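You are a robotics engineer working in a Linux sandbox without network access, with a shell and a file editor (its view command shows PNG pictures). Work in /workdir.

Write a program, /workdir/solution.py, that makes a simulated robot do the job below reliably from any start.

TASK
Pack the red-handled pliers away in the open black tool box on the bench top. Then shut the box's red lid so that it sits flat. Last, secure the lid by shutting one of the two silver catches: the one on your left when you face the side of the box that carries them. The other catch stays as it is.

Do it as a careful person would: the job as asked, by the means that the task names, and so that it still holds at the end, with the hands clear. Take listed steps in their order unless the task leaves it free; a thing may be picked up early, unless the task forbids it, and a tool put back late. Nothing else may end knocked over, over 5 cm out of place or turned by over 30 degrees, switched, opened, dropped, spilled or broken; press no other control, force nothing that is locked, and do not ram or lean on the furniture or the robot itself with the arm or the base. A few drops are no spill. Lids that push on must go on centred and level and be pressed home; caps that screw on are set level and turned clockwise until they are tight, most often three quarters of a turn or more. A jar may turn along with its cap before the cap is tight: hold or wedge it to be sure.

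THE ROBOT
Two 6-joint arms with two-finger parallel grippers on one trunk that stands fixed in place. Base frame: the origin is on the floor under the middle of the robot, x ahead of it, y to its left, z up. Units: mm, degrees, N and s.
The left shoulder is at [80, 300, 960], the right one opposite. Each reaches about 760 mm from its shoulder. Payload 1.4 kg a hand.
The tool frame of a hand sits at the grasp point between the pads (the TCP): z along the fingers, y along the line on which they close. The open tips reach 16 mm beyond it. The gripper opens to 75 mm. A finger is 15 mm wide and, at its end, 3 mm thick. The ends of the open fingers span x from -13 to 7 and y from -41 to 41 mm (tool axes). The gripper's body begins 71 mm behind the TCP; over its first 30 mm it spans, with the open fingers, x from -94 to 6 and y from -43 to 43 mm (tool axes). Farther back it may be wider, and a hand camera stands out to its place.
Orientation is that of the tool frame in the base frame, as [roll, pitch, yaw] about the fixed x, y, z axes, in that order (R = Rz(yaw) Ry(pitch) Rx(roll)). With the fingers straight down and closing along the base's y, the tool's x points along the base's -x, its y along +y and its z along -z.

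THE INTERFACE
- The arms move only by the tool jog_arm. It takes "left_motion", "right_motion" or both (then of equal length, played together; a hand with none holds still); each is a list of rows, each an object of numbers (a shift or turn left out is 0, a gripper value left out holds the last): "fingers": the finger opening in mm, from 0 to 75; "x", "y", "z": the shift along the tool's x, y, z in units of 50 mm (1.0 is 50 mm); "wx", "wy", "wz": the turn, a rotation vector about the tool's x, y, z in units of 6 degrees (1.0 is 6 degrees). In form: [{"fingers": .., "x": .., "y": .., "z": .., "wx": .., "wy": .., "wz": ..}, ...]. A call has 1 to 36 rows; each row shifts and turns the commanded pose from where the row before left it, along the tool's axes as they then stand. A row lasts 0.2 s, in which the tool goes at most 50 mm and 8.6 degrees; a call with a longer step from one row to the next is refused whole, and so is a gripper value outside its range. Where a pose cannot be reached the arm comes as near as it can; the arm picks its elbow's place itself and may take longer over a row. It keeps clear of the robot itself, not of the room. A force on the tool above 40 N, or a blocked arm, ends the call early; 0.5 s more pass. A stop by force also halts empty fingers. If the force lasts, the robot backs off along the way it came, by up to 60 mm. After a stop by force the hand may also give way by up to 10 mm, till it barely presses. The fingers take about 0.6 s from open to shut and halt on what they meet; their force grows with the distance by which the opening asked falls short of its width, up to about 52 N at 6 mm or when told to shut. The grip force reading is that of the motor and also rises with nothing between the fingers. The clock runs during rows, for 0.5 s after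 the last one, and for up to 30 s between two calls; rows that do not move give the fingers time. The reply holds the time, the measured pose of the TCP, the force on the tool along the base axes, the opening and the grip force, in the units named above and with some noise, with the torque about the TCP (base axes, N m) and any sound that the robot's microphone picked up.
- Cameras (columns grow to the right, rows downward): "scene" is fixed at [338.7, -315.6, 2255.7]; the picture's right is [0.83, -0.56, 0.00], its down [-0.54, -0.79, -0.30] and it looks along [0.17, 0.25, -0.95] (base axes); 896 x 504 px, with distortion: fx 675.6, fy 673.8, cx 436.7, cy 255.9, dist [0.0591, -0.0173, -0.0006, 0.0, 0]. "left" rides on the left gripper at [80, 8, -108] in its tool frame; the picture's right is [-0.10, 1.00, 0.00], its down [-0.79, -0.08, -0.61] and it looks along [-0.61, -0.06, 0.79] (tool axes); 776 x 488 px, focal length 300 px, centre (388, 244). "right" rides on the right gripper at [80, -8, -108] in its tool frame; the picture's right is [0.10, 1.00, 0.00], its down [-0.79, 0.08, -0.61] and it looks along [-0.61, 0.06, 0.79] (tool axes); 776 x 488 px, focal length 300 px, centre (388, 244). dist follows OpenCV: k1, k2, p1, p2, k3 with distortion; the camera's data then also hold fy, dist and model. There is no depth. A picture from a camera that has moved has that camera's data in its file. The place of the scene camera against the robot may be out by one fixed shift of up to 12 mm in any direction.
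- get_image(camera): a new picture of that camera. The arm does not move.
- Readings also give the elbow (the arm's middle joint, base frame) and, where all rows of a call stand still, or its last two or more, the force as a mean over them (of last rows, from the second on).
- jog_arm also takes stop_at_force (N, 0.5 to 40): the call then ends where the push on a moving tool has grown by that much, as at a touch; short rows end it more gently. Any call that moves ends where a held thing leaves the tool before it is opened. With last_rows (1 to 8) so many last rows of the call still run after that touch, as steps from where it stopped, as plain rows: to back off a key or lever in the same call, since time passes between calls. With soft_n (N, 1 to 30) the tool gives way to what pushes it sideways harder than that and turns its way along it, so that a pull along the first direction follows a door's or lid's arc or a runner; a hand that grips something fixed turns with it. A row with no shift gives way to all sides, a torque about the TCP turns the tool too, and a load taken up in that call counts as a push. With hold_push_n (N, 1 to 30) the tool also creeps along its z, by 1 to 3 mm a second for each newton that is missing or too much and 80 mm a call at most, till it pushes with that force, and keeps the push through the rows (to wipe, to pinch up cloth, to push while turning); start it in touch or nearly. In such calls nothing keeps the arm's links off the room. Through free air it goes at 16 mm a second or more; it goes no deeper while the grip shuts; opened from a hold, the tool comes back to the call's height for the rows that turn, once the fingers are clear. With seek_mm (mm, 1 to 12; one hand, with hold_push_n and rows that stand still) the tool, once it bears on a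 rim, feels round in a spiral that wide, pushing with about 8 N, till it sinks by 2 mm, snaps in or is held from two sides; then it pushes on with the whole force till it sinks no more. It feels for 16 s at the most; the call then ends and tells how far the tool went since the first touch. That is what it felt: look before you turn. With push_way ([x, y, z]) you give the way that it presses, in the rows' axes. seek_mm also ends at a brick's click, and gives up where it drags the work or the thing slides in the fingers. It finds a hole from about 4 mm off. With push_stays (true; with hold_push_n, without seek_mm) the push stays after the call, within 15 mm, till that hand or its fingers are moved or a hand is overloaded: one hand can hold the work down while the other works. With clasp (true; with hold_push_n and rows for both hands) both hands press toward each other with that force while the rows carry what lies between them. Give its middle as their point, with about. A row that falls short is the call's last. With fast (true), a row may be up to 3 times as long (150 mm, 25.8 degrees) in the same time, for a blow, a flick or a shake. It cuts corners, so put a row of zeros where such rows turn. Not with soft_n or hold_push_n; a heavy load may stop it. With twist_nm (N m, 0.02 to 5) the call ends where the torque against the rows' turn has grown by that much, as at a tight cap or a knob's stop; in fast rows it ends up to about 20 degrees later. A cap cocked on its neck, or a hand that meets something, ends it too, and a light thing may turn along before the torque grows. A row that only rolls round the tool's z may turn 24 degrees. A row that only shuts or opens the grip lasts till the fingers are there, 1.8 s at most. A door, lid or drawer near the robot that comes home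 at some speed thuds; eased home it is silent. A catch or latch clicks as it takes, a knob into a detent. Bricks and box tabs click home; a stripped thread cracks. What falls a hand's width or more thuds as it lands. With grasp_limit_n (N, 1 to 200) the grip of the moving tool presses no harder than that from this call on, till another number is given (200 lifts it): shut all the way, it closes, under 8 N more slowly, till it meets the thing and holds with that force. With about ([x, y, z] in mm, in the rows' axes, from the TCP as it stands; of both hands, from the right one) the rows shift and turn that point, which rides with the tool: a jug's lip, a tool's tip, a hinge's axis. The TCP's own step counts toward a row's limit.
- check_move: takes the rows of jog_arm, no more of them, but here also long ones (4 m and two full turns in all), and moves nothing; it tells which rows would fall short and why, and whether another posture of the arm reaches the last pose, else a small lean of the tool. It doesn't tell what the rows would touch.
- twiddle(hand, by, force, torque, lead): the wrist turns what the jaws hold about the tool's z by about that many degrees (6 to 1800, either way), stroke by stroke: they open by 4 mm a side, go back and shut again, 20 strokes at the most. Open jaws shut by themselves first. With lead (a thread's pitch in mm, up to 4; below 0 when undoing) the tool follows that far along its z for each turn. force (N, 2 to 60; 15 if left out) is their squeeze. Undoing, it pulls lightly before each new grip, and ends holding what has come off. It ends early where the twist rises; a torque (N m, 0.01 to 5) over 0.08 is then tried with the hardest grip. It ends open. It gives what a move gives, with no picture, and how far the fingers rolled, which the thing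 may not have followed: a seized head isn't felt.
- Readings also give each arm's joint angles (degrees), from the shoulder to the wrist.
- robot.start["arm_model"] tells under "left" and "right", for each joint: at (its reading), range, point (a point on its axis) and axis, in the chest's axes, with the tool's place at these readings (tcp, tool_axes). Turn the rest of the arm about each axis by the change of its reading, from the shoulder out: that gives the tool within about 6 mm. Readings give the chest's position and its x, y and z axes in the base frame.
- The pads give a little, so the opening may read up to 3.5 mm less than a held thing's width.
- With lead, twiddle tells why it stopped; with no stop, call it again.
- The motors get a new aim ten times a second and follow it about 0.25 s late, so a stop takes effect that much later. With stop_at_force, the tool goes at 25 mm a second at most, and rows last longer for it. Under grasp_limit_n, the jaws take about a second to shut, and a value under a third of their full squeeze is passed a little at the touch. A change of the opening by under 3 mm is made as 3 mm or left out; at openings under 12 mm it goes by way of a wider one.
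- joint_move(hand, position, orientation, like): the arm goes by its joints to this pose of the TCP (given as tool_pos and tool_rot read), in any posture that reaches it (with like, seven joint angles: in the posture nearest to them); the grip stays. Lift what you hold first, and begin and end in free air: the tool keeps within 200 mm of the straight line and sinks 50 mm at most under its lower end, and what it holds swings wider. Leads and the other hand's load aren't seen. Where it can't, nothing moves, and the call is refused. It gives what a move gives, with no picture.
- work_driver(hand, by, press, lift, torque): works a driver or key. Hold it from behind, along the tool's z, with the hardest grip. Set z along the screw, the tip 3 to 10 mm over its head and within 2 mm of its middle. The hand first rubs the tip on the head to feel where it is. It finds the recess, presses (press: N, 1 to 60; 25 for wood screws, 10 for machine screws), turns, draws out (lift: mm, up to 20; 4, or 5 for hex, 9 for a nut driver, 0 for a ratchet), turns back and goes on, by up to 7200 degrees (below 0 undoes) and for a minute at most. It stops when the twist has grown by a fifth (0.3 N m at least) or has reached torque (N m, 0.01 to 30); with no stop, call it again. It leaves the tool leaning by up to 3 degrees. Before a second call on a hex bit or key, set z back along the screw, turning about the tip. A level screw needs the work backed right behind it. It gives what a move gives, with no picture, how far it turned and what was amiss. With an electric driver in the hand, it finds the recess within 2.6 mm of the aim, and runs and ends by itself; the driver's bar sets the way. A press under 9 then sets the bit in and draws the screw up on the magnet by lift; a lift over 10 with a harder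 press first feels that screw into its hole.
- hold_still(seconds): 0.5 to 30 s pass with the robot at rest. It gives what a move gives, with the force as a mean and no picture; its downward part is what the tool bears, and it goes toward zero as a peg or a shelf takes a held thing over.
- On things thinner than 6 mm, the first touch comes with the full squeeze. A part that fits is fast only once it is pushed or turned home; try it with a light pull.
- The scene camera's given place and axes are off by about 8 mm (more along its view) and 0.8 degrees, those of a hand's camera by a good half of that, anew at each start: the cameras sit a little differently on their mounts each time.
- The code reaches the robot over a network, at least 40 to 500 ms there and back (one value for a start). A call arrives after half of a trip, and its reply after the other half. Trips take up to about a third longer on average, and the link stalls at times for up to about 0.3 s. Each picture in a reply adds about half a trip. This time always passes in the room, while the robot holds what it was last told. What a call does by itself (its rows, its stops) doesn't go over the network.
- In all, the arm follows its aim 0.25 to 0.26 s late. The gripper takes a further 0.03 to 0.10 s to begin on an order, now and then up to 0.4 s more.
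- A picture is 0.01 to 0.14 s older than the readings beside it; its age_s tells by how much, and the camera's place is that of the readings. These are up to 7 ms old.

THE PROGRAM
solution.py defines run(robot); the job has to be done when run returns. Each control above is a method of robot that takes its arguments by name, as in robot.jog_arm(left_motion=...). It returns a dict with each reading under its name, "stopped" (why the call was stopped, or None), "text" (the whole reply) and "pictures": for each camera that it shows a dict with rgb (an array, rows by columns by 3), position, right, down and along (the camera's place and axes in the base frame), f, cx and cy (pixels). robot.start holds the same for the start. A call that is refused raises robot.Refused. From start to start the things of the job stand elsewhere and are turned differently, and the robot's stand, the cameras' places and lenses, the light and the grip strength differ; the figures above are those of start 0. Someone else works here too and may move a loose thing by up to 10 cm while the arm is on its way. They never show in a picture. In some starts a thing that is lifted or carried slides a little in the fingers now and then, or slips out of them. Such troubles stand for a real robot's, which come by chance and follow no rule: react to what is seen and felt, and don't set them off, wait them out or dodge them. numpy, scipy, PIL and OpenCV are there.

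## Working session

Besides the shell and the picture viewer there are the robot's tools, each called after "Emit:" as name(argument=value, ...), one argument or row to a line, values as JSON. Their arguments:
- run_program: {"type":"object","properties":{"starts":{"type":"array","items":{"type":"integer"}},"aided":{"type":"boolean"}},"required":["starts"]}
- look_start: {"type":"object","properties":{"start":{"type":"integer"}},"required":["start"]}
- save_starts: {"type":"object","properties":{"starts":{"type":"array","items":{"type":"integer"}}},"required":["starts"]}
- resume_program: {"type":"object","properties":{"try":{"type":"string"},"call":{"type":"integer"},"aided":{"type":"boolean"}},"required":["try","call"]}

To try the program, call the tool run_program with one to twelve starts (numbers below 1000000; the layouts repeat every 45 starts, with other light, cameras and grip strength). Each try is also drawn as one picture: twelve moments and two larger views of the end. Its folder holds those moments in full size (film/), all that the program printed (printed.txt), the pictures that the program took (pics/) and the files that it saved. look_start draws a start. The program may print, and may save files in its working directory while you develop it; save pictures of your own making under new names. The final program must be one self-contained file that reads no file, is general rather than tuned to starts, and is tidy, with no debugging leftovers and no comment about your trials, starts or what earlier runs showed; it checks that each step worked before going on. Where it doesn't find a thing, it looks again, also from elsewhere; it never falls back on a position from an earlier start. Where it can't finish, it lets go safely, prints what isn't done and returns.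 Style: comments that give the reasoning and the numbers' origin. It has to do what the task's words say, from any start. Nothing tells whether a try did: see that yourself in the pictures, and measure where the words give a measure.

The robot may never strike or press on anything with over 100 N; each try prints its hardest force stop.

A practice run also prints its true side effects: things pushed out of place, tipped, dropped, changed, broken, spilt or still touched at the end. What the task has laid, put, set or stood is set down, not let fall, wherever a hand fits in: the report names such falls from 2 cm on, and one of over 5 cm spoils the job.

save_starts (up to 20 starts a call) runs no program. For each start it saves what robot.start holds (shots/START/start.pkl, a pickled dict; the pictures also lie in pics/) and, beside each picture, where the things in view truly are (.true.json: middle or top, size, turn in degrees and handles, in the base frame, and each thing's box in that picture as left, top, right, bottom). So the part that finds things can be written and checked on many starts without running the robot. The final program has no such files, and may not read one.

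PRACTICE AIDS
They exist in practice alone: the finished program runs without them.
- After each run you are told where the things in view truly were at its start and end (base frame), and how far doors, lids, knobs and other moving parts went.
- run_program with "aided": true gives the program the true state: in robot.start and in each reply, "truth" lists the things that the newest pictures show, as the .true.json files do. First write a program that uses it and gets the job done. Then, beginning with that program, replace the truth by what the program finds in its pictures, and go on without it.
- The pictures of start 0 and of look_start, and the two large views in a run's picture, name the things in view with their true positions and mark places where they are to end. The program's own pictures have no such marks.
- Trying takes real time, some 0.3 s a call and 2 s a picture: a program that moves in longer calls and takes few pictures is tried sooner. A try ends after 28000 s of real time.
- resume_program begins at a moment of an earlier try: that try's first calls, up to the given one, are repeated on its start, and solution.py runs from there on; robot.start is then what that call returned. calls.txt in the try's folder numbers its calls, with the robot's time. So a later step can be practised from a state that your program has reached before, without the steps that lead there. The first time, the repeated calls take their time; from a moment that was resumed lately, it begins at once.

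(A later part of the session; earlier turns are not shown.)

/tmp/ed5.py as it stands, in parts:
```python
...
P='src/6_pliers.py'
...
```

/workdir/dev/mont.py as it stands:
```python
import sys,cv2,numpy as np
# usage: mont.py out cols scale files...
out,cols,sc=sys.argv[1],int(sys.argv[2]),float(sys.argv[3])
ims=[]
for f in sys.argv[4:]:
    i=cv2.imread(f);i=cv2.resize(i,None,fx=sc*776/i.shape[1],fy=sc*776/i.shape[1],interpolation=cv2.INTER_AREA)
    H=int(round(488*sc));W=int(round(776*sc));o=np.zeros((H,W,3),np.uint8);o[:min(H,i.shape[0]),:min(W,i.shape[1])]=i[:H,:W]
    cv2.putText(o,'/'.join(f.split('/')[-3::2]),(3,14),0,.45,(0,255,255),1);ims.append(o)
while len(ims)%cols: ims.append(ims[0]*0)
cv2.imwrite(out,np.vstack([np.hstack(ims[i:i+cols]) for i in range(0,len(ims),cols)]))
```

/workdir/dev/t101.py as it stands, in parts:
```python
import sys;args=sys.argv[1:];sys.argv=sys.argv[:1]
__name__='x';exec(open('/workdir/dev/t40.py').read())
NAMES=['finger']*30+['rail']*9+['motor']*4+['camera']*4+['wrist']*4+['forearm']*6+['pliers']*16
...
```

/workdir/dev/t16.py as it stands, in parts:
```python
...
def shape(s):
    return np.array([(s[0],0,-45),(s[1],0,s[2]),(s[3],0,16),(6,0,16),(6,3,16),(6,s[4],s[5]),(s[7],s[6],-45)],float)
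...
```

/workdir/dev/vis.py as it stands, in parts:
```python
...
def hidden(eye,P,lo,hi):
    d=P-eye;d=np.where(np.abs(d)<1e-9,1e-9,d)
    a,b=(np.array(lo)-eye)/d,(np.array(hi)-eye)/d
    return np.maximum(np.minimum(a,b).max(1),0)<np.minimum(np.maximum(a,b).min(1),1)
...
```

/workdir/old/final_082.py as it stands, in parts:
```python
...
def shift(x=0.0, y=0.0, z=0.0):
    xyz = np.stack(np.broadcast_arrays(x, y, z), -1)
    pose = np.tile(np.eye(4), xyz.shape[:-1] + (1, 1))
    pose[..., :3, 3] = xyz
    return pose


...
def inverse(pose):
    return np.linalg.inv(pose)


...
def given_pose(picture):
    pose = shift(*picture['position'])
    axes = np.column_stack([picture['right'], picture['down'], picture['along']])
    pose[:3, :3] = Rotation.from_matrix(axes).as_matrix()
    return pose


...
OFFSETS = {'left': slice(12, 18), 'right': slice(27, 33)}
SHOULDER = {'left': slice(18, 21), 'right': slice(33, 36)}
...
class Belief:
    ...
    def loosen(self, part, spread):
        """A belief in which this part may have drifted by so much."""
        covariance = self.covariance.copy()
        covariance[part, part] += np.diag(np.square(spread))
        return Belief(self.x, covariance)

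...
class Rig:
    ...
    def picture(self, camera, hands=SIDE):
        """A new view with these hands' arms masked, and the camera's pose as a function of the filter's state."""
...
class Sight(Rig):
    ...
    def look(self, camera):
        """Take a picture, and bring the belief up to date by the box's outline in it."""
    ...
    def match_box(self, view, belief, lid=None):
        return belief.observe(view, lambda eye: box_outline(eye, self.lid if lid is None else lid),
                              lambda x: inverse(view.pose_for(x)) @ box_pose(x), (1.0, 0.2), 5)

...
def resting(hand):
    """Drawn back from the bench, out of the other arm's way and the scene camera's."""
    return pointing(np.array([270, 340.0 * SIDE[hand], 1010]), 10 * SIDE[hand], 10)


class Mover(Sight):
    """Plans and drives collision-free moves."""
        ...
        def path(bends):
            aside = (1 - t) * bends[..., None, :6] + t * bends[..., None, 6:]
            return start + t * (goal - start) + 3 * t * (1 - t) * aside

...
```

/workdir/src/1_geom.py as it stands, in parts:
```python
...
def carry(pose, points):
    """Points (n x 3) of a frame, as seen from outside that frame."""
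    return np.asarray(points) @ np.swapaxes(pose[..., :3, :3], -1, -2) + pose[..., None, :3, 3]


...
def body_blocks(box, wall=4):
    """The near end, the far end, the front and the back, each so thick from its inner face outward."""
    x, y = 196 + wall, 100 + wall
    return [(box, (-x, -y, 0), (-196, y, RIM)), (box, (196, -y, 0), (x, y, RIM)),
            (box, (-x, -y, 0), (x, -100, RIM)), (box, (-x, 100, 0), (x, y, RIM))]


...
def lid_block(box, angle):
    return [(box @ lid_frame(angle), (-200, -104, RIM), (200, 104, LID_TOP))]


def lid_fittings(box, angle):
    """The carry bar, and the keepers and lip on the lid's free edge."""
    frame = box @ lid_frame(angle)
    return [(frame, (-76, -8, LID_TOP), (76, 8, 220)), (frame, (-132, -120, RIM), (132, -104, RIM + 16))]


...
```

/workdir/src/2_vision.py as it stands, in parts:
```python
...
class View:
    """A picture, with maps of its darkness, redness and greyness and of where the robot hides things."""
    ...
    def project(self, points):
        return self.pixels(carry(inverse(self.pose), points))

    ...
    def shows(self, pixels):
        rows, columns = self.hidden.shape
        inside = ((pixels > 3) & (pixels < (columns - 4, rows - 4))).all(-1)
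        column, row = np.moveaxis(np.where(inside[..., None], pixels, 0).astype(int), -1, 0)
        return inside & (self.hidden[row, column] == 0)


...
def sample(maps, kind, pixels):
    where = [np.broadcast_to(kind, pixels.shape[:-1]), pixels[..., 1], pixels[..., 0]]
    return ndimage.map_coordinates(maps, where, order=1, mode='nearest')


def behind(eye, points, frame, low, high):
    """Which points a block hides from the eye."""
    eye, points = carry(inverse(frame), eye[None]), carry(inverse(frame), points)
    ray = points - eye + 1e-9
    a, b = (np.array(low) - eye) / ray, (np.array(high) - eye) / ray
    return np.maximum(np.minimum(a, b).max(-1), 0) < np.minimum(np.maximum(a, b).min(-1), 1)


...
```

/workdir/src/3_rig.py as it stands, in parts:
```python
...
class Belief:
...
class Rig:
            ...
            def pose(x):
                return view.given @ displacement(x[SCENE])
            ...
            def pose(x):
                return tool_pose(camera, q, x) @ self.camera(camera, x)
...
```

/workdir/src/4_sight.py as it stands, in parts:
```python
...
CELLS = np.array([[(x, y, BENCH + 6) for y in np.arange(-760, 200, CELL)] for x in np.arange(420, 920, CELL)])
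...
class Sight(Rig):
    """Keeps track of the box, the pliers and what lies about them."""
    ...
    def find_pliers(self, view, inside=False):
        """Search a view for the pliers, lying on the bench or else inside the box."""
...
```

Emit:
run_program(
  starts=[2035,2036,2037,2038,2039,2040,2041,2042,2043,2044,2045,2046],
)

```text
start 2035: the program ran to its end; ended at 342 s after 122 calls; force stops 0; side effects: none; picture: runs/088_start2035/film.png
truly, at the start (base frame, mm): pliers middle [708.0, -305.0, 868.0], turned -65.0 degrees; tool box top [710.0, 127.0, 863.0], turned 0.0 degrees; tool box lid middle [710.0, 302.0, 1078.0], turned to 105.0 degrees (shut 0.0, open 105.0); tool box left catch middle [598.0, -16.0, 939.0], turned to 90.0 degrees (shut 0.0, open 90.0); oily hose clamp middle [680.0, -476.0, 866.0], turned 0.0 degrees; rubber mallet middle [650.0, 450.0, 889.0], turned -80.0 degrees; oily hose clamp middle [680.0, -606.0, 866.0], turned 0.0 degrees; tool box middle [710.0, 127.0, 921.0], turned 0.0 degrees
truly, at the end (base frame, mm): tool box lid middle [710.0, 123.0, 1026.0], turned to -0.0 degrees (shut 0.0, open 105.0); tool box left catch middle [598.0, 7.0, 986.0], turned to 0.0 degrees (shut 0.0, open 90.0); rubber mallet middle [650.0, 450.0, 889.0], turned -80.0 degrees
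truly, parts that move: tool box lid turns from 0 (shut) to 105 (open) degrees: 105 at the start, -0 to 105 on the way, -0 at the end; tool box left catch turns from 0 (shut) to 90 (open) degrees: 90 at the start, -0 to 90 on the way, 0 at the end; tool box right catch turns from 0 (shut) to 90 (open) degrees: 90 at the start, 90 to 90 on the way, 90 at the end

start 2036: the program ran to its end; ended at 335 s after 119 calls; force stops 0; side effects: none; picture: runs/088_start2036/film.png
truly, at the start (base frame, mm): pliers middle [594.0, -200.0, 868.0], turned -58.0 degrees; tool box top [685.0, 46.0, 863.0], turned 0.0 degrees; tool box lid middle [685.0, 221.0, 1078.0], turned to 105.0 degrees (shut 0.0, open 105.0); tool box left catch middle [573.0, -97.0, 939.0], turned to 90.0 degrees (shut 0.0, open 90.0); rubber mallet middle [650.0, 500.0, 889.0], turned -80.0 degrees; oily hose clamp middle [680.0, -556.0, 866.0], turned 0.0 degrees; tool box middle [685.0, 46.0, 921.0], turned 0.0 degrees
truly, at the end (base frame, mm): tool box lid middle [685.0, 42.0, 1026.0], turned to -0.0 degrees (shut 0.0, open 105.0); tool box left catch middle [573.0, -74.0, 986.0], turned to 0.0 degrees (shut 0.0, open 90.0); rubber mallet middle [650.0, 500.0, 889.0], turned -80.0 degrees
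truly, parts that move: tool box lid turns from 0 (shut) to 105 (open) degrees: 105 at the start, -0 to 105 on the way, -0 at the end; tool box left catch turns from 0 (shut) to 90 (open) degrees: 90 at the start, -0 to 90 on the way, 0 at the end; tool box right catch turns from 0 (shut) to 90 (open) degrees: 90 at the start, 90 to 90 on the way, 90 at the end

start 2037: the program ran to its end; ended at 298 s after 113 calls; force stops 0; side effects: none; picture: runs/088_start2037/film.png
truly, at the start (base frame, mm): pliers middle [640.0, -130.0, 868.0], turned -17.0 degrees; tool box top [684.0, 144.0, 863.0], turned 0.0 degrees; tool box lid middle [683.0, 319.0, 1078.0], turned to 105.0 degrees (shut 0.0, open 105.0); tool box left catch middle [573.0, 0.0, 939.0], turned to 90.0 degrees (shut 0.0, open 90.0); oily hose clamp middle [630.0, -426.0, 866.0], turned 0.0 degrees; rubber mallet middle [600.0, 500.0, 889.0], turned -80.0 degrees; oily hose clamp middle [630.0, -556.0, 866.0], turned 0.0 degrees; tool box middle [684.0, 144.0, 921.0], turned 0.0 degrees
truly, at the end (base frame, mm): tool box lid middle [684.0, 140.0, 1026.0], turned to -0.0 degrees (shut 0.0, open 105.0); tool box left catch middle [573.0, 23.0, 986.0], turned to 0.0 degrees (shut 0.0, open 90.0); rubber mallet middle [600.0, 500.0, 889.0], turned -80.0 degrees; oily hose clamp middle [630.0, -426.0, 866.0], turned 0.0 degrees
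truly, parts that move: tool box lid turns from 0 (shut) to 105 (open) degrees: 105 at the start, -0 to 105 on the way, -0 at the end; tool box left catch turns from 0 (shut) to 90 (open) degrees: 90 at the start, -0 to 90 on the way, 0 at the end; tool box right catch turns from 0 (shut) to 90 (open) degrees: 90 at the start, 90 to 90 on the way, 90 at the end

start 2038: the program ran to its end; ended at 365 s after 130 calls; force stops 0; side effects: none; picture: runs/088_start2038/film.png
truly, at the start (base frame, mm): pliers middle [660.0, -186.0, 868.0], turned -150.0 degrees; tool box top [652.0, 187.0, 863.0], turned -2.0 degrees; tool box lid middle [657.0, 362.0, 1078.0], turned to 105.0 degrees (shut 0.0, open 105.0); tool box left catch middle [536.0, 47.0, 939.0], turned to 90.0 degrees (shut 0.0, open 90.0); oily hose clamp middle [630.0, -376.0, 866.0], turned 0.0 degrees; oily hose clamp middle [630.0, -506.0, 866.0], turned 0.0 degrees; rubber mallet middle [600.0, 550.0, 889.0], turned -80.0 degrees; tool box middle [652.0, 187.0, 921.0], turned -2.0 degrees; greasy bearing middle [550.0, -650.0, 866.0], turned 0.0 degrees
truly, at the end (base frame, mm): tool box lid middle [652.0, 182.0, 1026.0], turned to -0.0 degrees (shut 0.0, open 105.0); tool box left catch middle [537.0, 69.0, 986.0], turned to 0.0 degrees (shut 0.0, open 90.0); oily hose clamp middle [630.0, -376.0, 866.0], turned 0.0 degrees; rubber mallet middle [600.0, 550.0, 889.0], turned -80.0 degrees; oily hose clamp middle [630.0, -506.0, 866.0], turned 0.0 degrees; tool box middle [652.0, 186.0, 921.0], turned -1.0 degrees; greasy bearing middle [550.0, -650.0, 866.0], turned 0.0 degrees
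truly, parts that move: tool box lid turns from 0 (shut) to 105 (open) degrees: 105 at the start, -0 to 105 on the way, -0 at the end; tool box left catch turns from 0 (shut) to 90 (open) degrees: 90 at the start, -0 to 90 on the way, 0 at the end; tool box right catch turns from 0 (shut) to 90 (open) degrees: 90 at the start, 90 to 90 on the way, 90 at the end; ultrasonic bath timer knob turns from 0 (shut) to 270 (open) degrees: 0 at the start, 0 to 0 on the way, 0 at the end

start 2039: the program ran to its end; ended at 320 s after 115 calls; force stops 0; side effects: none; picture: runs/088_start2039/film.png
truly, at the start (base frame, mm): pliers middle [585.0, -245.0, 868.0], turned -61.0 degrees; tool box top [723.0, 64.0, 863.0], turned 2.0 degrees; tool box lid middle [717.0, 239.0, 1078.0], turned to 105.0 degrees (shut 0.0, open 105.0); tool box left catch middle [616.0, -82.0, 939.0], turned to 90.0 degrees (shut 0.0, open 90.0); rubber mallet middle [650.0, 500.0, 889.0], turned -80.0 degrees; oily hose clamp middle [680.0, -426.0, 866.0], turned 0.0 degrees; oily hose clamp middle [680.0, -556.0, 866.0], turned 0.0 degrees; tool box middle [723.0, 64.0, 921.0], turned 2.0 degrees; greasy bearing middle [600.0, -700.0, 866.0], turned 0.0 degrees
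truly, at the end (base frame, mm): tool box lid middle [723.0, 60.0, 1026.0], turned to -0.0 degrees (shut 0.0, open 105.0); tool box left catch middle [615.0, -60.0, 986.0], turned to 0.0 degrees (shut 0.0, open 90.0); rubber mallet middle [650.0, 500.0, 889.0], turned -80.0 degrees
truly, parts that move: tool box lid turns from 0 (shut) to 105 (open) degrees: 105 at the start, -0 to 105 on the way, -0 at the end; tool box left catch turns from 0 (shut) to 90 (open) degrees: 90 at the start, -0 to 90 on the way, 0 at the end; tool box right catch turns from 0 (shut) to 90 (open) degrees: 90 at the start, 90 to 90 on the way, 90 at the end

start 2040: the program ran to its end; ended at 302 s after 103 calls; force stops 0; side effects: none; picture: runs/088_start2040/film.png
truly, at the start (base frame, mm): pliers middle [670.0, -211.0, 868.0], turned -120.0 degrees; tool box top [710.0, -2.0, 863.0], turned 0.0 degrees; tool box lid middle [710.0, 173.0, 1078.0], turned to 105.0 degrees (shut 0.0, open 105.0); tool box left catch middle [598.0, -145.0, 939.0], turned to 90.0 degrees (shut 0.0, open 90.0); rubber mallet middle [650.0, 450.0, 889.0], turned -80.0 degrees; oily hose clamp middle [680.0, -476.0, 866.0], turned 0.0 degrees; oily hose clamp middle [680.0, -606.0, 866.0], turned 0.0 degrees; tool box middle [710.0, -2.0, 921.0], turned 0.0 degrees
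truly, at the end (base frame, mm): tool box lid middle [710.0, -6.0, 1026.0], turned to -0.0 degrees (shut 0.0, open 105.0); tool box left catch middle [598.0, -122.0, 986.0], turned to 0.0 degrees (shut 0.0, open 90.0); rubber mallet middle [650.0, 450.0, 889.0], turned -80.0 degrees
truly, parts that move: tool box lid turns from 0 (shut) to 105 (open) degrees: 105 at the start, -0 to 105 on the way, -0 at the end; tool box left catch turns from 0 (shut) to 90 (open) degrees: 90 at the start, 0 to 90 on the way, 0 at the end; tool box right catch turns from 0 (shut) to 90 (open) degrees: 90 at the start, 90 to 90 on the way, 90 at the end

start 2041: the program ran to its end; ended at 416 s after 124 calls; force stops 0; side effects: none; picture: runs/088_start2041/film.png
truly, at the start (base frame, mm): pliers middle [578.0, -380.0, 868.0], turned -1.0 degrees; tool box top [675.0, -14.0, 863.0], turned -26.0 degrees; tool box lid middle [753.0, 143.0, 1078.0], turned to 105.0 degrees (shut 0.0, open 105.0); tool box left catch middle [511.0, -92.0, 939.0], turned to 90.0 degrees (shut 0.0, open 90.0); rubber mallet middle [600.0, 450.0, 889.0], turned -80.0 degrees; greasy bearing middle [550.0, -750.0, 866.0], turned 0.0 degrees; oily hose clamp middle [630.0, -606.0, 866.0], turned 0.0 degrees; oily hose clamp middle [630.0, -476.0, 866.0], turned 0.0 degrees; greasy bearing middle [550.0, -810.0, 866.0], turned 0.0 degrees; steel angle bracket middle [810.0, 360.0, 885.0], turned -70.0 degrees; tool box middle [675.0, -14.0, 921.0], turned -26.0 degrees
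truly, at the end (base frame, mm): pliers middle [731.0, 8.0, 872.0], turned -40.0 degrees; tool box top [675.0, -14.0, 863.0], turned -26.0 degrees; tool box lid middle [753.0, 143.0, 1078.0], turned to 105.0 degrees (shut 0.0, open 105.0); tool box left catch middle [511.0, -92.0, 939.0], turned to 90.0 degrees (shut 0.0, open 90.0); rubber mallet middle [600.0, 450.0, 889.0], turned -80.0 degrees; oily hose clamp middle [630.0, -476.0, 866.0], turned 0.0 degrees
truly, parts that move: tool box lid turns from 0 (shut) to 105 (open) degrees: 105 at the start, 105 to 105 on the way, 105 at the end; tool box left catch turns from 0 (shut) to 90 (open) degrees: 90 at the start, 90 to 90 on the way, 90 at the end; tool box right catch turns from 0 (shut) to 90 (open) degrees: 90 at the start, 90 to 90 on the way, 90 at the end; ultrasonic bath timer knob turns from 0 (shut) to 270 (open) degrees: 0 at the start, 0 to 0 on the way, 0 at the end; spray bottle trigger turns from 0 (shut) to 20 (open) degrees: -0 at the start, -0 to -0 on the way, -0 at the end; ultrasonic bath power button slides from 0 (shut) to 2 (open) mm: -0 at the start, -0 to -0 on the way, -0 at the end
Not done: packing the pliers, shutting the lid, shutting the left catch; the pliers were not found.

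start 2042: the program ran to its end; ended at 379 s after 133 calls; force stops 0; side effects: none; picture: runs/088_start2042/film.png
truly, at the start (base frame, mm): pliers middle [745.0, -241.0, 868.0], turned 46.0 degrees; tool box top [694.0, 160.0, 863.0], turned -17.0 degrees; tool box lid middle [746.0, 328.0, 1078.0], turned to 105.0 degrees (shut 0.0, open 105.0); tool box left catch middle [545.0, 57.0, 939.0], turned to 90.0 degrees (shut 0.0, open 90.0); oily hose clamp middle [680.0, -376.0, 866.0], turned 0.0 degrees; rubber mallet middle [650.0, 550.0, 889.0], turned -80.0 degrees; tool box middle [694.0, 160.0, 921.0], turned -17.0 degrees; oily hose clamp middle [680.0, -506.0, 866.0], turned 0.0 degrees; greasy bearing middle [600.0, -650.0, 866.0], turned 0.0 degrees
truly, at the end (base frame, mm): tool box lid middle [694.0, 155.0, 1026.0], turned to -0.0 degrees (shut 0.0, open 105.0); tool box left catch middle [552.0, 77.0, 986.0], turned to 0.0 degrees (shut 0.0, open 90.0); rubber mallet middle [650.0, 550.0, 889.0], turned -80.0 degrees; oily hose clamp middle [680.0, -376.0, 866.0], turned 0.0 degrees
truly, parts that move: tool box lid turns from 0 (shut) to 105 (open) degrees: 105 at the start, -0 to 105 on the way, -0 at the end; tool box left catch turns from 0 (shut) to 90 (open) degrees: 90 at the start, -0 to 90 on the way, 0 at the end; tool box right catch turns from 0 (shut) to 90 (open) degrees: 90 at the start, 90 to 90 on the way, 90 at the end; ultrasonic bath timer knob turns from 0 (shut) to 270 (open) degrees: 0 at the start, 0 to 0 on the way, 0 at the end; ultrasonic bath power button slides from 0 (shut) to 2 (open) mm: -0 at the start, -0 to -0 on the way, -0 at the end; spray bottle trigger turns from 0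 (shut) to 20 (open) degrees: -0 at the start, -0 to -0 on the way, -0 at the end

start 2043: the program ran to its end; ended at 431 s after 148 calls; force stops 0; side effects: none; picture: runs/088_start2043/film.png
truly, at the start (base frame, mm): pliers middle [685.0, -256.0, 868.0], turned -80.0 degrees; tool box top [681.0, 66.0, 863.0], turned -31.0 degrees; tool box lid middle [771.0, 217.0, 1078.0], turned to 105.0 degrees (shut 0.0, open 105.0); tool box left catch middle [512.0, 1.0, 939.0], turned to 90.0 degrees (shut 0.0, open 90.0); rubber mallet middle [650.0, 500.0, 889.0], turned -80.0 degrees; oily hose clamp middle [680.0, -426.0, 866.0], turned 0.0 degrees; tool box right catch middle [704.0, -114.0, 939.0], turned to 90.0 degrees (shut 0.0, open 90.0); tool box middle [681.0, 66.0, 921.0], turned -31.0 degrees; oily hose clamp middle [680.0, -556.0, 866.0], turned 0.0 degrees; greasy bearing middle [600.0, -700.0, 866.0], turned 0.0 degrees
truly, at the end (base frame, mm): tool box lid middle [679.0, 62.0, 1026.0], turned to -0.0 degrees (shut 0.0, open 105.0); tool box left catch middle [523.0, 19.0, 986.0], turned to 0.0 degrees (shut 0.0, open 90.0); rubber mallet middle [650.0, 500.0, 889.0], turned -80.0 degrees; oily hose clamp middle [680.0, -426.0, 866.0], turned 0.0 degrees
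truly, parts that move: tool box lid turns from 0 (shut) to 105 (open) degrees: 105 at the start, -0 to 105 on the way, -0 at the end; tool box left catch turns from 0 (shut) to 90 (open) degrees: 90 at the start, -0 to 90 on the way, 0 at the end; tool box right catch turns from 0 (shut) to 90 (open) degrees: 90 at the start, 90 to 90 on the way, 90 at the end; ultrasonic bath timer knob turns from 0 (shut) to 270 (open) degrees: 0 at the start, 0 to 0 on the way, 0 at the end

start 2044: the program ran to its end; ended at 340 s after 120 calls; force stops 0; side effects: none; picture: runs/088_start2044/film.png
truly, at the start (base frame, mm): pliers middle [759.0, -187.0, 868.0], turned 122.0 degrees; tool box top [682.0, 131.0, 863.0], turned 22.0 degrees; tool box lid middle [617.0, 294.0, 1078.0], turned to 105.0 degrees (shut 0.0, open 105.0); tool box left catch middle [630.0, -43.0, 939.0], turned to 90.0 degrees (shut 0.0, open 90.0); oily hose clamp middle [630.0, -376.0, 866.0], turned 0.0 degrees; oily hose clamp middle [630.0, -506.0, 866.0], turned 0.0 degrees; rubber mallet middle [600.0, 550.0, 889.0], turned -80.0 degrees; greasy bearing middle [550.0, -650.0, 866.0], turned 0.0 degrees; tool box middle [682.0, 131.0, 921.0], turned 22.0 degrees; greasy bearing middle [550.0, -710.0, 866.0], turned 0.0 degrees
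truly, at the end (base frame, mm): tool box lid middle [684.0, 127.0, 1026.0], turned to -0.0 degrees (shut 0.0, open 105.0); tool box left catch middle [622.0, -23.0, 986.0], turned to 0.0 degrees (shut 0.0, open 90.0); rubber mallet middle [600.0, 550.0, 889.0], turned -80.0 degrees; oily hose clamp middle [630.0, -376.0, 866.0], turned 0.0 degrees; oily hose clamp middle [630.0, -506.0, 866.0], turned 0.0 degrees; greasy bearing middle [550.0, -650.0, 866.0], turned 0.0 degrees
truly, parts that move: tool box lid turns from 0 (shut) to 105 (open) degrees: 105 at the start, -0 to 105 on the way, -0 at the end; tool box left catch turns from 0 (shut) to 90 (open) degrees: 90 at the start, -0 to 90 on the way, 0 at the end; tool box right catch turns from 0 (shut) to 90 (open) degrees: 90 at the start, 90 to 90 on the way, 90 at the end; ultrasonic bath timer knob turns from 0 (shut) to 270 (open) degrees: 0 at the start, 0 to 0 on the way, 0 at the end; ultrasonic bath power button slides from 0 (shut) to 2 (open) mm: -0 at the start, -0 to -0 on the way, -0 at the end

start 2045: the program ran to its end; ended at 253 s after 93 calls; force stops 0; side effects: none; picture: runs/088_start2045/film.png
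truly, at the start (base frame, mm): pliers middle [660.0, -310.0, 868.0], turned 19.0 degrees; tool box top [691.0, -36.0, 863.0], turned 18.0 degrees; tool box lid middle [637.0, 131.0, 1078.0], turned to 105.0 degrees (shut 0.0, open 105.0); tool box left catch middle [628.0, -206.0, 939.0], turned to 90.0 degrees (shut 0.0, open 90.0); rubber mallet middle [650.0, 350.0, 889.0], turned -80.0 degrees; oily hose clamp middle [680.0, -576.0, 866.0], turned 0.0 degrees; tool box middle [691.0, -36.0, 921.0], turned 18.0 degrees; vice screw bar middle [465.0, 700.0, 906.0], turned to -0.0 degrees (shut 0.0, open 200.0); vice jaw middle [540.0, 700.0, 930.0], slid to -0.0 (shut 0.0, open 80.0)
truly, at the end (base frame, mm): tool box lid middle [691.0, -39.0, 1026.0], turned to -0.0 degrees (shut 0.0, open 105.0); tool box left catch middle [620.0, -183.0, 986.0], turned to 0.0 degrees (shut 0.0, open 90.0); rubber mallet middle [650.0, 350.0, 889.0], turned -80.0 degrees; vice screw bar middle [465.0, 700.0, 906.0], turned to -0.0 degrees (shut 0.0, open 200.0)
truly, parts that move: tool box lid turns from 0 (shut) to 105 (open) degrees: 105 at the start, -0 to 105 on the way, -0 at the end; tool box left catch turns from 0 (shut) to 90 (open) degrees: 90 at the start, -0 to 90 on the way, 0 at the end; vice screw bar turns from 0 (shut) to 200 (open) degrees: -0 at the start, -0 to -0 on the way, -0 at the end; vice jaw slides from 0 (shut) to 80 (open) mm: -0 at the start, -0 to -0 on the way, -0 at the end; tool box right catch turns from 0 (shut) to 90 (open) degrees: 90 at the start, 90 to 90 on the way, 90 at the end

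start 2046: the program ran to its end; ended at 385 s after 132 calls; force stops 0; side effects: none; picture: runs/088_start2046/film.png
truly, at the start (base frame, mm): pliers middle [693.0, -345.0, 868.0], turned -146.0 degrees; tool box top [680.0, 99.0, 863.0], turned 21.0 degrees; tool box lid middle [617.0, 263.0, 1078.0], turned to 105.0 degrees (shut 0.0, open 105.0); tool box left catch middle [626.0, -74.0, 939.0], turned to 90.0 degrees (shut 0.0, open 90.0); oily hose clamp middle [680.0, -476.0, 866.0], turned 0.0 degrees; rubber mallet middle [650.0, 450.0, 889.0], turned -80.0 degrees; oily hose clamp middle [680.0, -606.0, 866.0], turned 0.0 degrees; tool box middle [680.0, 99.0, 921.0], turned 21.0 degrees
truly, at the end (base frame, mm): tool box lid middle [681.0, 96.0, 1026.0], turned to -0.0 degrees (shut 0.0, open 105.0); tool box left catch middle [617.0, -52.0, 986.0], turned to 0.0 degrees (shut 0.0, open 90.0); rubber mallet middle [650.0, 450.0, 889.0], turned -80.0 degrees
truly, parts that move: tool box lid turns from 0 (shut) to 105 (open) degrees: 105 at the start, -0 to 105 on the way, -0 at the end; tool box left catch turns from 0 (shut) to 90 (open) degrees: 90 at the start, -0 to 90 on the way, 0 at the end; tool box right catch turns from 0 (shut) to 90 (open) degrees: 90 at the start, 90 to 90 on the way, 90 at the end; ultrasonic bath timer knob turns from 0 (shut) to 270 (open) degrees: 0 at the start, 0 to 0 on the way, 0 at the end; ultrasonic bath power button slides from 0 (shut) to 2 (open) mm: -0 at the start, -0 to -0 on the way, -0 at the end
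```

```bash
cd /workdir && md5sum solution.py && ls runs/088_start2041/pics | grep png | sed 's/.png//' | tr '\n' ' '; python3 dev/mont.py pics/q2041.png 4 0.6 $(ls runs/088_start2041/pics/*.png | awk -F/ '{n=substr($NF,1,3)+0; if (n>=50) print}' | head -16); cat runs/088_start2041/pics/000_right.json; ls runs | tail -20 | tr '\n' ' '; cat dev/fake.py | head -60
```

```text
95b01c6fcab6557c0058d68a026437cb  solution.py
000_left 000_right 000_scene 001_scene 005_scene 010_left 013_left 016_left 022_right 024_right 027_right 030_scene 033_right 037_right 047_right 048_right 067_right 071_right 074_scene 076_right 079_scene 081_right 084_right 086_right 089_right 091_right 094_scene 095_scene 098_right 100_scene 102_right 104_right 107_right 111_right 113_right 116_scene 117_scene 119_right 122_scene 124_right 126_right 129_right 131_right 135_right 137_scene 138_scene 140_right 142_scene 144_right 146_right 148_right 150_right 153_right 155_scene 156_scene {"position": [230.9, -561.2, 993.7], "right": [-0.0961, 0.9953, -0.0119], "down": [0.7844, 0.0831, 0.6147], "along": [0.6128, 0.0498, -0.7887], "f": 300.3, "cx": 388.0, "cy": 244.0, "age_s": 0.127}083_start2061 083_start2062 083_start2063 083_start2064 084_start2052 085_start2052 086_start2052 087_start2052 088_start2035 088_start2036 088_start2037 088_start2038 088_start2039 088_start2040 088_start2041 088_start2042 088_start2043 088_start2044 088_start2045 088_start2046 import pickle,json,time
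class Fake:
    def __init__(s,n):
        s.start=pickle.load(open(f'/workdir/shots/{n}/start.pkl','rb'));s.start['truth']=json.load(open(f'/workdir/shots/{n}/pics/000_scene.true.json'))['things'];s.n=0;s.t=time.time()
    def __getattr__(s,k):
        def f(**kw):
            s.n+=1;return s.start
        return f
```

View /workdir/pics/q2041.png

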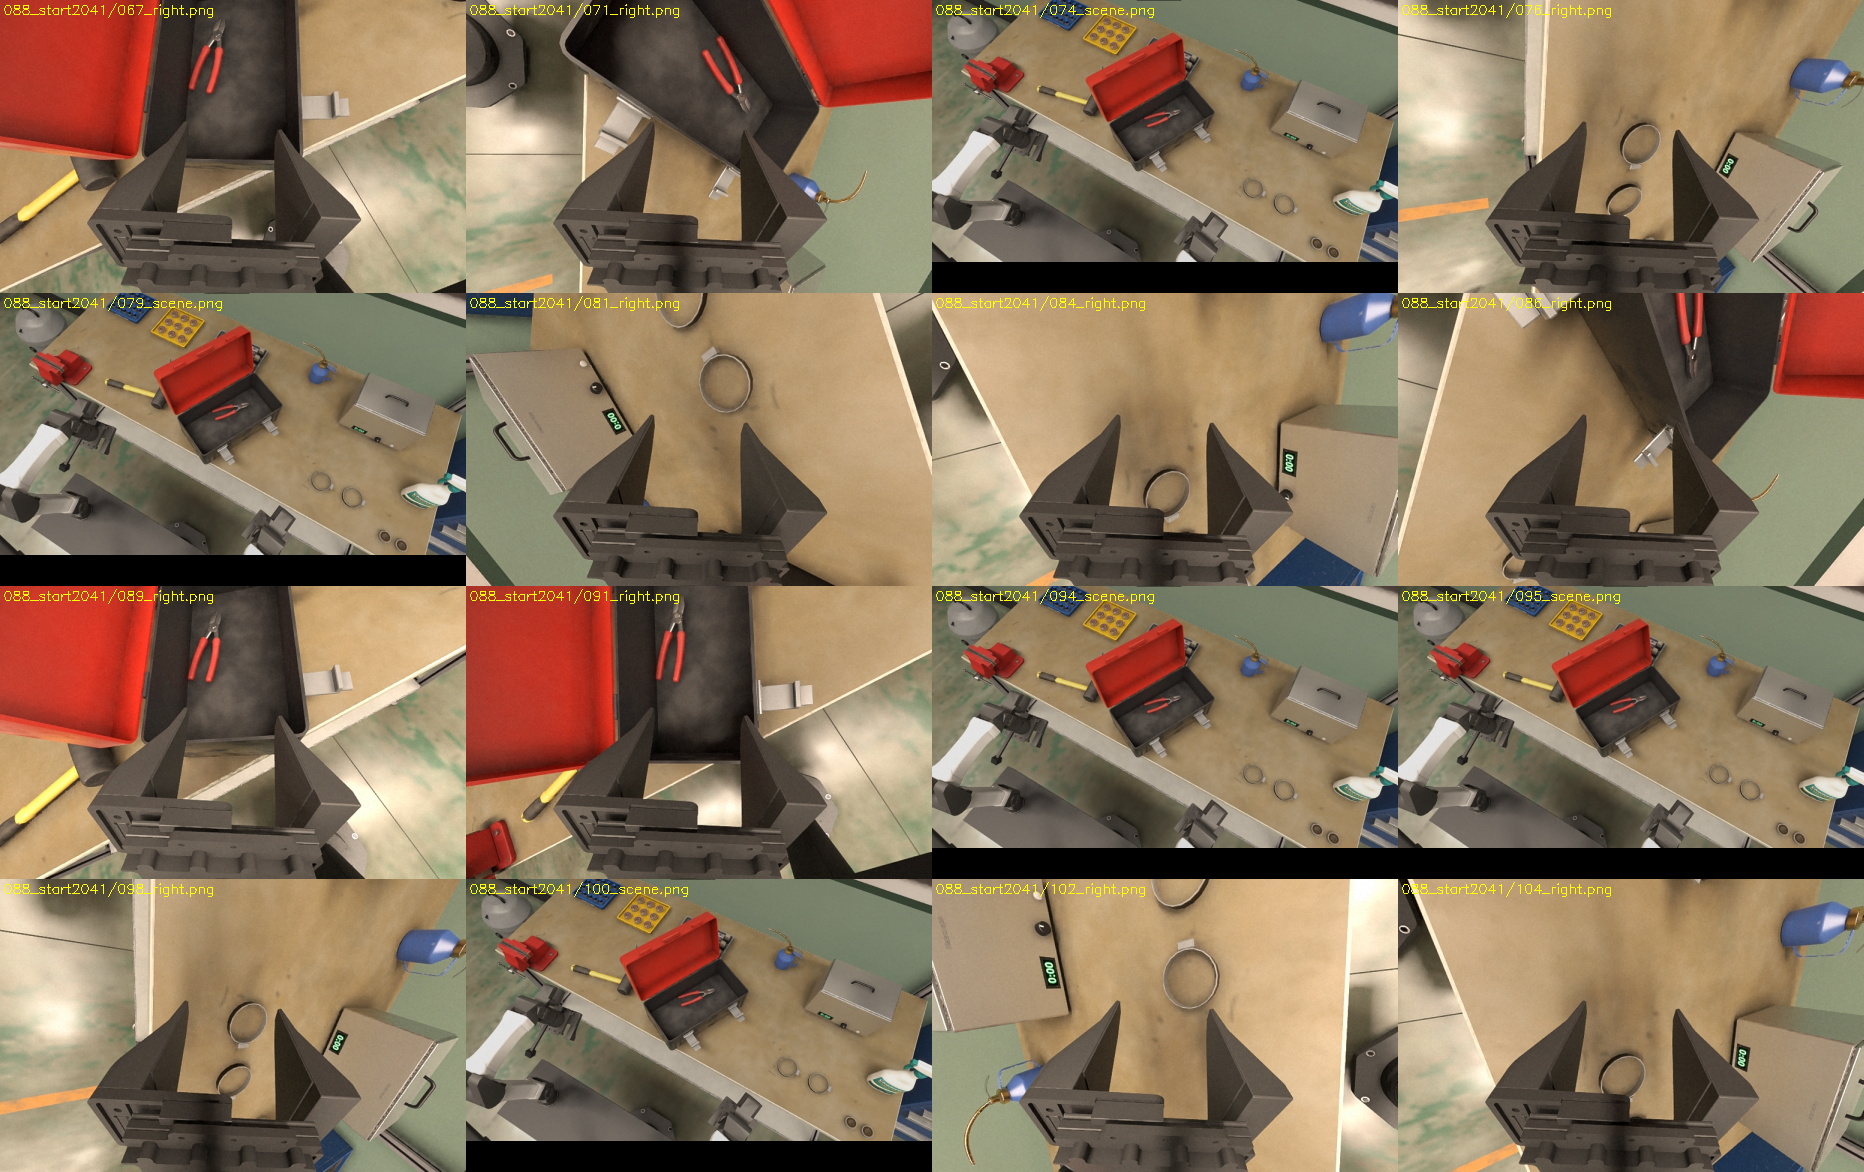

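```bash
cd /workdir && nproc && cat > dev/r1.py <<'EOF'
"""Replay the pictures of a finished try; keep beliefs + views of all pictures with the lid open."""
import sys,glob,json,os,pickle,numpy as np,cv2
sys.path.insert(0,'/workdir/old')
import final_082 as S
from scipy.spatial.transform import Rotation as R
from multiprocessing import Pool
def pic(p):
    d=json.load(open(p[:-3]+'json'));d['rgb']=cv2.imread(p)[...,::-1];return d
MOUNT={}
for h,s in (('left',1),('right',-1)):
    m=S.shift(80,8*s,-108);m[:3,:3]=R.from_matrix(np.column_stack([(-.1*s,1,0),(-.79,-.08*s,-.61),(-.61,-.06*s,.79)])).as_matrix();MOUNT[h]=m
class F:
    Refused=KeyError
    def get_image(s,camera): return {'pictures':{camera:s.p}}
def setread(rd,h,T,w=60):
    rd[h+'_tool_pos']=T[:3,3];rd[h+'_tool_rot']=R.from_matrix(T[:3,:3]).as_euler('xyz',degrees=True);rd[h+'_width']=w
def one(run):
    f=F();P={c:pic(f'{run}/pics/000_{c}.png') for c in ('left','right','scene')};f.start={'pictures':P}
    for h in S.SIDE: setread(f.start,h,S.given_pose(P[h])@S.inverse(MOUNT[h]),75)
    a=S.Mover(f);out=[]
    for p in sorted(glob.glob(run+'/pics/*.png'))[3:]:
        c=p[:-4].split('_')[-1];f.p=P.get(c)|pic(p) if c=='scene' else pic(p)
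        for h in S.SIDE: setread(a.reading,h,S.given_pose(f.p)@S.inverse(MOUNT[h]) if h==c else S.resting(h),60)
        if c!='scene': a.belief=a.belief.loosen(S.OFFSETS[c],.15*S.OFFSET_SPREAD).loosen(S.SHOULDER[c],[1.5]*3)
        if c!='scene' and len(out)>8 and a.box_known:
            v=a.picture(c);m0=a.match_box(v,a.belief,0)[0];m1=a.match_box(v,a.belief)[0]
            if m0.quality>max(60,1.3*m1.quality): break
        v=a.look(c)
        out.append(dict(path=p,cam=c,pose=v.pose,x=a.belief.x,cov=a.belief.covariance,has=v.has_box,hid=np.packbits(v.hidden),pic={k:w for k,w in f.p.items() if k!='rgb'}))
    pickle.dump(out,open(f'/tmp/rp_{os.path.basename(run)}.pkl','wb'));return run,len(out)
if __name__=='__main__':
    cv2.setNumThreads(1)
    runs=[r for g in sys.argv[1:] for r in sorted(glob.glob(f'/workdir/runs/{g}*'))]
    with Pool() as p:
        for r in p.imap(one,runs): print(r,flush=True)
EOF
cat runs/088_start2041/pics/074_scene.json; echo; export OMP_NUM_THREADS=1 OPENBLAS_NUM_THREADS=1; time timeout 550 python3 dev/r1.py 088 082 083 2>&1 | tail -40
```

```text
2
{"position": [198.0, -263.4, 2011.8], "right": [0.485, -0.8745, 0.0], "down": [-0.7985, -0.4428, -0.4078], "along": [0.3566, 0.1978, -0.9131], "f": 539.3, "cx": 436.7, "cy": 255.9, "fy": 537.9, "dist": [0.0591, -0.0173, -0.0006, 0.0, 0], "model": "radial", "age_s": 0.127}
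('/workdir/runs/088_start2035', 21)
('/workdir/runs/088_start2036', 21)
('/workdir/runs/088_start2037', 21)
('/workdir/runs/088_start2038', 23)
('/workdir/runs/088_start2039', 21)
('/workdir/runs/088_start2040', 18)
('/workdir/runs/088_start2041', 52)
('/workdir/runs/088_start2042', 22)
('/workdir/runs/088_start2043', 24)
('/workdir/runs/088_start2044', 21)
('/workdir/runs/088_start2045', 17)
('/workdir/runs/088_start2046', 26)
('/workdir/runs/082_start2025', 20)
('/workdir/runs/082_start2026', 22)
('/workdir/runs/082_start2027', 27)
('/workdir/runs/082_start2028', 20)
('/workdir/runs/082_start2029', 19)
('/workdir/runs/082_start2030', 20)
('/workdir/runs/082_start2031', 28)
('/workdir/runs/082_start2032', 22)
('/workdir/runs/082_start2033', 22)
('/workdir/runs/082_start2034', 19)
('/workdir/runs/082_start2048', 19)
('/workdir/runs/082_start2049', 18)
('/workdir/runs/083_start2050', 20)
('/workdir/runs/083_start2052', 28)
('/workdir/runs/083_start2053', 19)
('/workdir/runs/083_start2054', 26)
('/workdir/runs/083_start2056', 20)
('/workdir/runs/083_start2057', 20)
('/workdir/runs/083_start2058', 21)
('/workdir/runs/083_start2060', 19)
('/workdir/runs/083_start2061', 17)
('/workdir/runs/083_start2062', 20)
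('/workdir/runs/083_start2063', 22)
('/workdir/runs/083_start2064', 21)
real	2m52.237s
user	5m30.654s
sys	0m1.508s
```

```bash
cd /workdir && cat > dev/r2.py <<'EOF'
import sys,glob,pickle,numpy as np,cv2,os
sys.path.insert(0,'/workdir/dev')
from r1 import *
def load(d):
    v=S.View(d['pic']|{'rgb':cv2.imread(d['path'])[...,::-1]});v.pose=d['pose'];v.hidden=np.unpackbits(d['hid'])[:v.hidden.size].reshape(v.hidden.shape)
    a=S.Sight.__new__(S.Sight);a.belief=S.Belief(d['x'],d['cov']);a.lid=105.;a.pliers_known=False;a.spread=0;a.clutter=np.zeros(S.CELLS.shape[:2],bool)
    v.pose_for=lambda x:d['pose'];return a,v
FLOOR=np.array([(x,y,S.BOX_FLOOR+S.PLIERS_HEIGHT) for x in range(-195,196,2) for y in range(-99,100,2)],float)
def area(a,v):
    P=S.carry(a.box,FLOOR);px=v.project(P);seen=v.shows(px)
    for fr,lo,hi in S.lid_block(a.box,a.lid)+S.lid_fittings(a.box,a.lid): seen&=~S.behind(v.pose[:3,3],P,fr,np.subtract(lo,15),np.add(hi,15))
    for b in S.body_blocks(a.box): seen&=~S.behind(v.pose[:3,3],P,*b)
    return 4*int((S.sample(v.maps,S.RED,px[seen])>.5).sum()),seen.mean()
def go(f):
    s=os.path.basename(f)[3:-4]+':'
    for d in pickle.load(open(f,'rb')):
        a,v=load(d);A,sh=area(a,v)
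        if sh<.05: continue
        s+=f" {os.path.basename(d['path'])[:5]}{'' if d['has'] else '?'}={A}"
        if A>600:
            ms=[];mp=a.match_pliers
            def w(*k): r=mp(*k);ms.append(r[0]);return r
            a.match_pliers=w;ok=a.find_pliers(v,True)
            m=max(ms,key=lambda m:m.found) if ms else None
            s+=f"[{'Y' if ok else 'N'} {m and int(m.found)}/{m and m.seen}]"
    return s
if __name__=='__main__':
    cv2.setNumThreads(1)
    with Pool() as p:
        for s in p.imap(go,sorted(glob.glob('/tmp/rp_*.pkl'))): print(s,flush=True)
EOF
export OMP_NUM_THREADS=1 OPENBLAS_NUM_THREADS=1; time timeout 550 python3 dev/r2.py | sed -e 's/ [0-9]*_[lrs]?\?=0\b/./g'
```

```text
082_start2025:....... 075_r=3096[Y 72/92] 079_l=3792[Y 68/76] 080_l=3792[Y 70/76] 085_s=2740[Y 75/92]
082_start2026:........ 099_l=3176[Y 61/92] 102_l=3644[N 57/92] 103_l=3656[Y 64/92]
082_start2027:........... 130_r=3584[Y 58/92] 132_r=3684[N 57/92] 134_s=3216[Y 73/92] 136_l=3288[N 52/92] 137_l=3280[N 54/92]
082_start2028:........ 091_l=3160[Y 66/92] 093_l=3096[Y 68/92] 094_l=3132[Y 66/92]
082_start2029:....... 096_r=3396[Y 58/92] 099_l=4492[Y 66/92] 100_l=4508[Y 67/92]
082_start2030:........ 088_l=3148[Y 75/92] 091_l=3252[Y 69/92] 092_l=3256[Y 71/92]
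082_start2031:............ 089_s=2720[N 37/92] 108_l=3380[N 47/92] 110_l=3492[N 55/92] 113_s=3076[Y 76/92] 115_l=3592[N 45/76] 116_l=3568[N 47/76] 120_s=3092[Y 76/92]
082_start2032:......... 083_s=2620[N 43/92] 104_l=3252[Y 64/92] 107_l=3332[Y 52/76] 108_l=3316[Y 53/76]
082_start2033:........ 098_l=3132[Y 69/92] 101_l=3284[Y 55/76] 102_l=3292[Y 59/76] 120_l?=46240[N None/None]
082_start2034:........ 074_r=3376[Y 66/92] 078_l=3296[Y 62/92] 079_l=3308[Y 63/92]
082_start2048:.......... 071_r=3436[N 50/92] 074_r=3568[N 50/92] 077_s=3260[Y 76/92] 079_l=3620[Y 60/92] 080_l=3568[Y 64/92]
082_start2049:....... 082_r=3188[Y 73/92] 086_l=3204[Y 65/92] 087_l=3156[Y 65/92]
083_start2050:...... 056_s=448 073_r=3252[Y 69/92] 077_l=3896[Y 63/69] 078_l=3896[Y 63/69]
083_start2052:........... 146_l?=3040[Y 62/92] 148_l=3376[Y 63/92] 149_l=3448[Y 60/92]
083_start2053:....... 066_r=3796[N 49/92] 069_r=3748[N 51/92] 071_s=3452[Y 74/92] 074_l=3408[N 49/92] 075_l=3412[N 51/92]
083_start2054:............ 108_l=3776[N 55/92] 110_l=3860[N 45/92] 113_s=3336[Y 71/92] 115_l=3884[N 47/92] 116_l=3856[N 48/92]
083_start2056:....... 073_r=3432[Y 73/92] 077_l=3624[Y 51/79] 078_l=3684[Y 51/79]
083_start2057:........ 092_l=3092[Y 73/92] 095_l=3204[Y 71/92] 096_l=3200[Y 72/92]
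083_start2058:........ 098_l=3336[Y 62/92] 101_l=4572[Y 64/92] 102_l=4604[Y 63/92]
083_start2060:......... 080_r=3576[Y 60/92] 084_l=2888[Y 58/87] 085_l=2876[Y 56/85] 090_s=3128[Y 76/92]
083_start2061:....... 067_r=3328[Y 62/90] 071_l=1080[N 14/64] 072_l=1068[N 16/65]
083_start2062:......... 085_l=3616[Y 59/92] 088_l=4800[Y 67/91] 089_l=4796[Y 66/91]
083_start2063:......... 082_s=868[N 17/91] 100_l=3212[Y 72/92] 102_l=4420[Y 65/76] 103_l=4428[Y 64/76]
083_start2064:........ 089_l=3328[Y 64/92] 092_l=3360[Y 63/92] 093_l=3376[Y 64/92] 097_s=3000[Y 76/92]
088_start2035:.......... 103_l=3244[Y 67/92] 105_l=4544[Y 70/92] 106_l=4548[Y 72/92]
088_start2036:........ 099_l=3232[Y 65/92] 102_l=3376[Y 56/88] 103_l=3408[N 53/88]
088_start2037:........ 091_l=3396[N 49/92] 094_l=1688[N 20/61] 095_l=1708[N 21/67] 099_s=3108[Y 75/92]
088_start2038:.......... 103_l=3140[Y 68/92] 106_l=3608[Y 65/92] 107_l=3596[Y 61/92] 111_s=3072[Y 76/92]
088_start2039:........ 076_s=400 093_l=3388[Y 65/92] 096_l=4492[Y 69/92] 097_l=4488[Y 70/92]
088_start2040:........ 073_r=3600[Y 66/92] 077_l=3520[Y 61/92] 078_l=3560[Y 58/92] 098_l?=49280[N None/None]
088_start2041:.......... 067_r=3836[N 53/92] 071_r=4144[N 43/92] 074_s=4036[N 53/92] 079_s=4036[N 55/92] 086_r=3420[N 8/63] 089_r=4196[N 44/92] 091_r=4124[N 46/92] 094_s=4016[N 53/92] 095_s=4028[N 53/92] 100_s=4032[N 53/92] 107_r=828[N 5/24] 111_r=4232[N 45/92] 113_r=4096[N 48/92] 116_s=4036[N 54/92] 117_s=4036[N 54/92] 122_s=4068[N 54/92] 129_r=2476[N 5/69] 131_r=4392[N 44/90] 135_r=4112[N 47/92] 137_s=4028[N 53/92] 138_s=4020[N 55/92] 142_s=4028[N 54/92] 148_r=2680[N 7/77] 150_r=4244[N 44/92] 153_r=4084[N 48/92] 155_s=4032[N 53/92] 156_s=4048[Y 68/92]
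088_start2042:....... 121_l=3168[Y 68/92] 124_l=3932[Y 71/92] 125_l=3944[Y 70/92]
088_start2043:........ 131_l=3020[Y 68/92] 134_l=3776[Y 71/92] 135_l=3680[Y 71/92]
088_start2044:....... 098_l=3268[Y 58/92] 100_l=3308[Y 61/75] 101_l=3348[Y 61/76]
088_start2045:....... 066_r=3220[Y 70/92] 070_l=4232[Y 68/92] 071_l=4220[Y 68/92]
088_start2046:........ 087_s=1960[N 32/49] 107_l=3560[N 50/92] 109_l=3488[N 45/92] 112_s=3008[Y 76/92] 114_l=3340[Y 50/70] 115_l=3312[Y 49/70]
real	3m5.430s
user	5m56.943s
sys	0m1.014s
```

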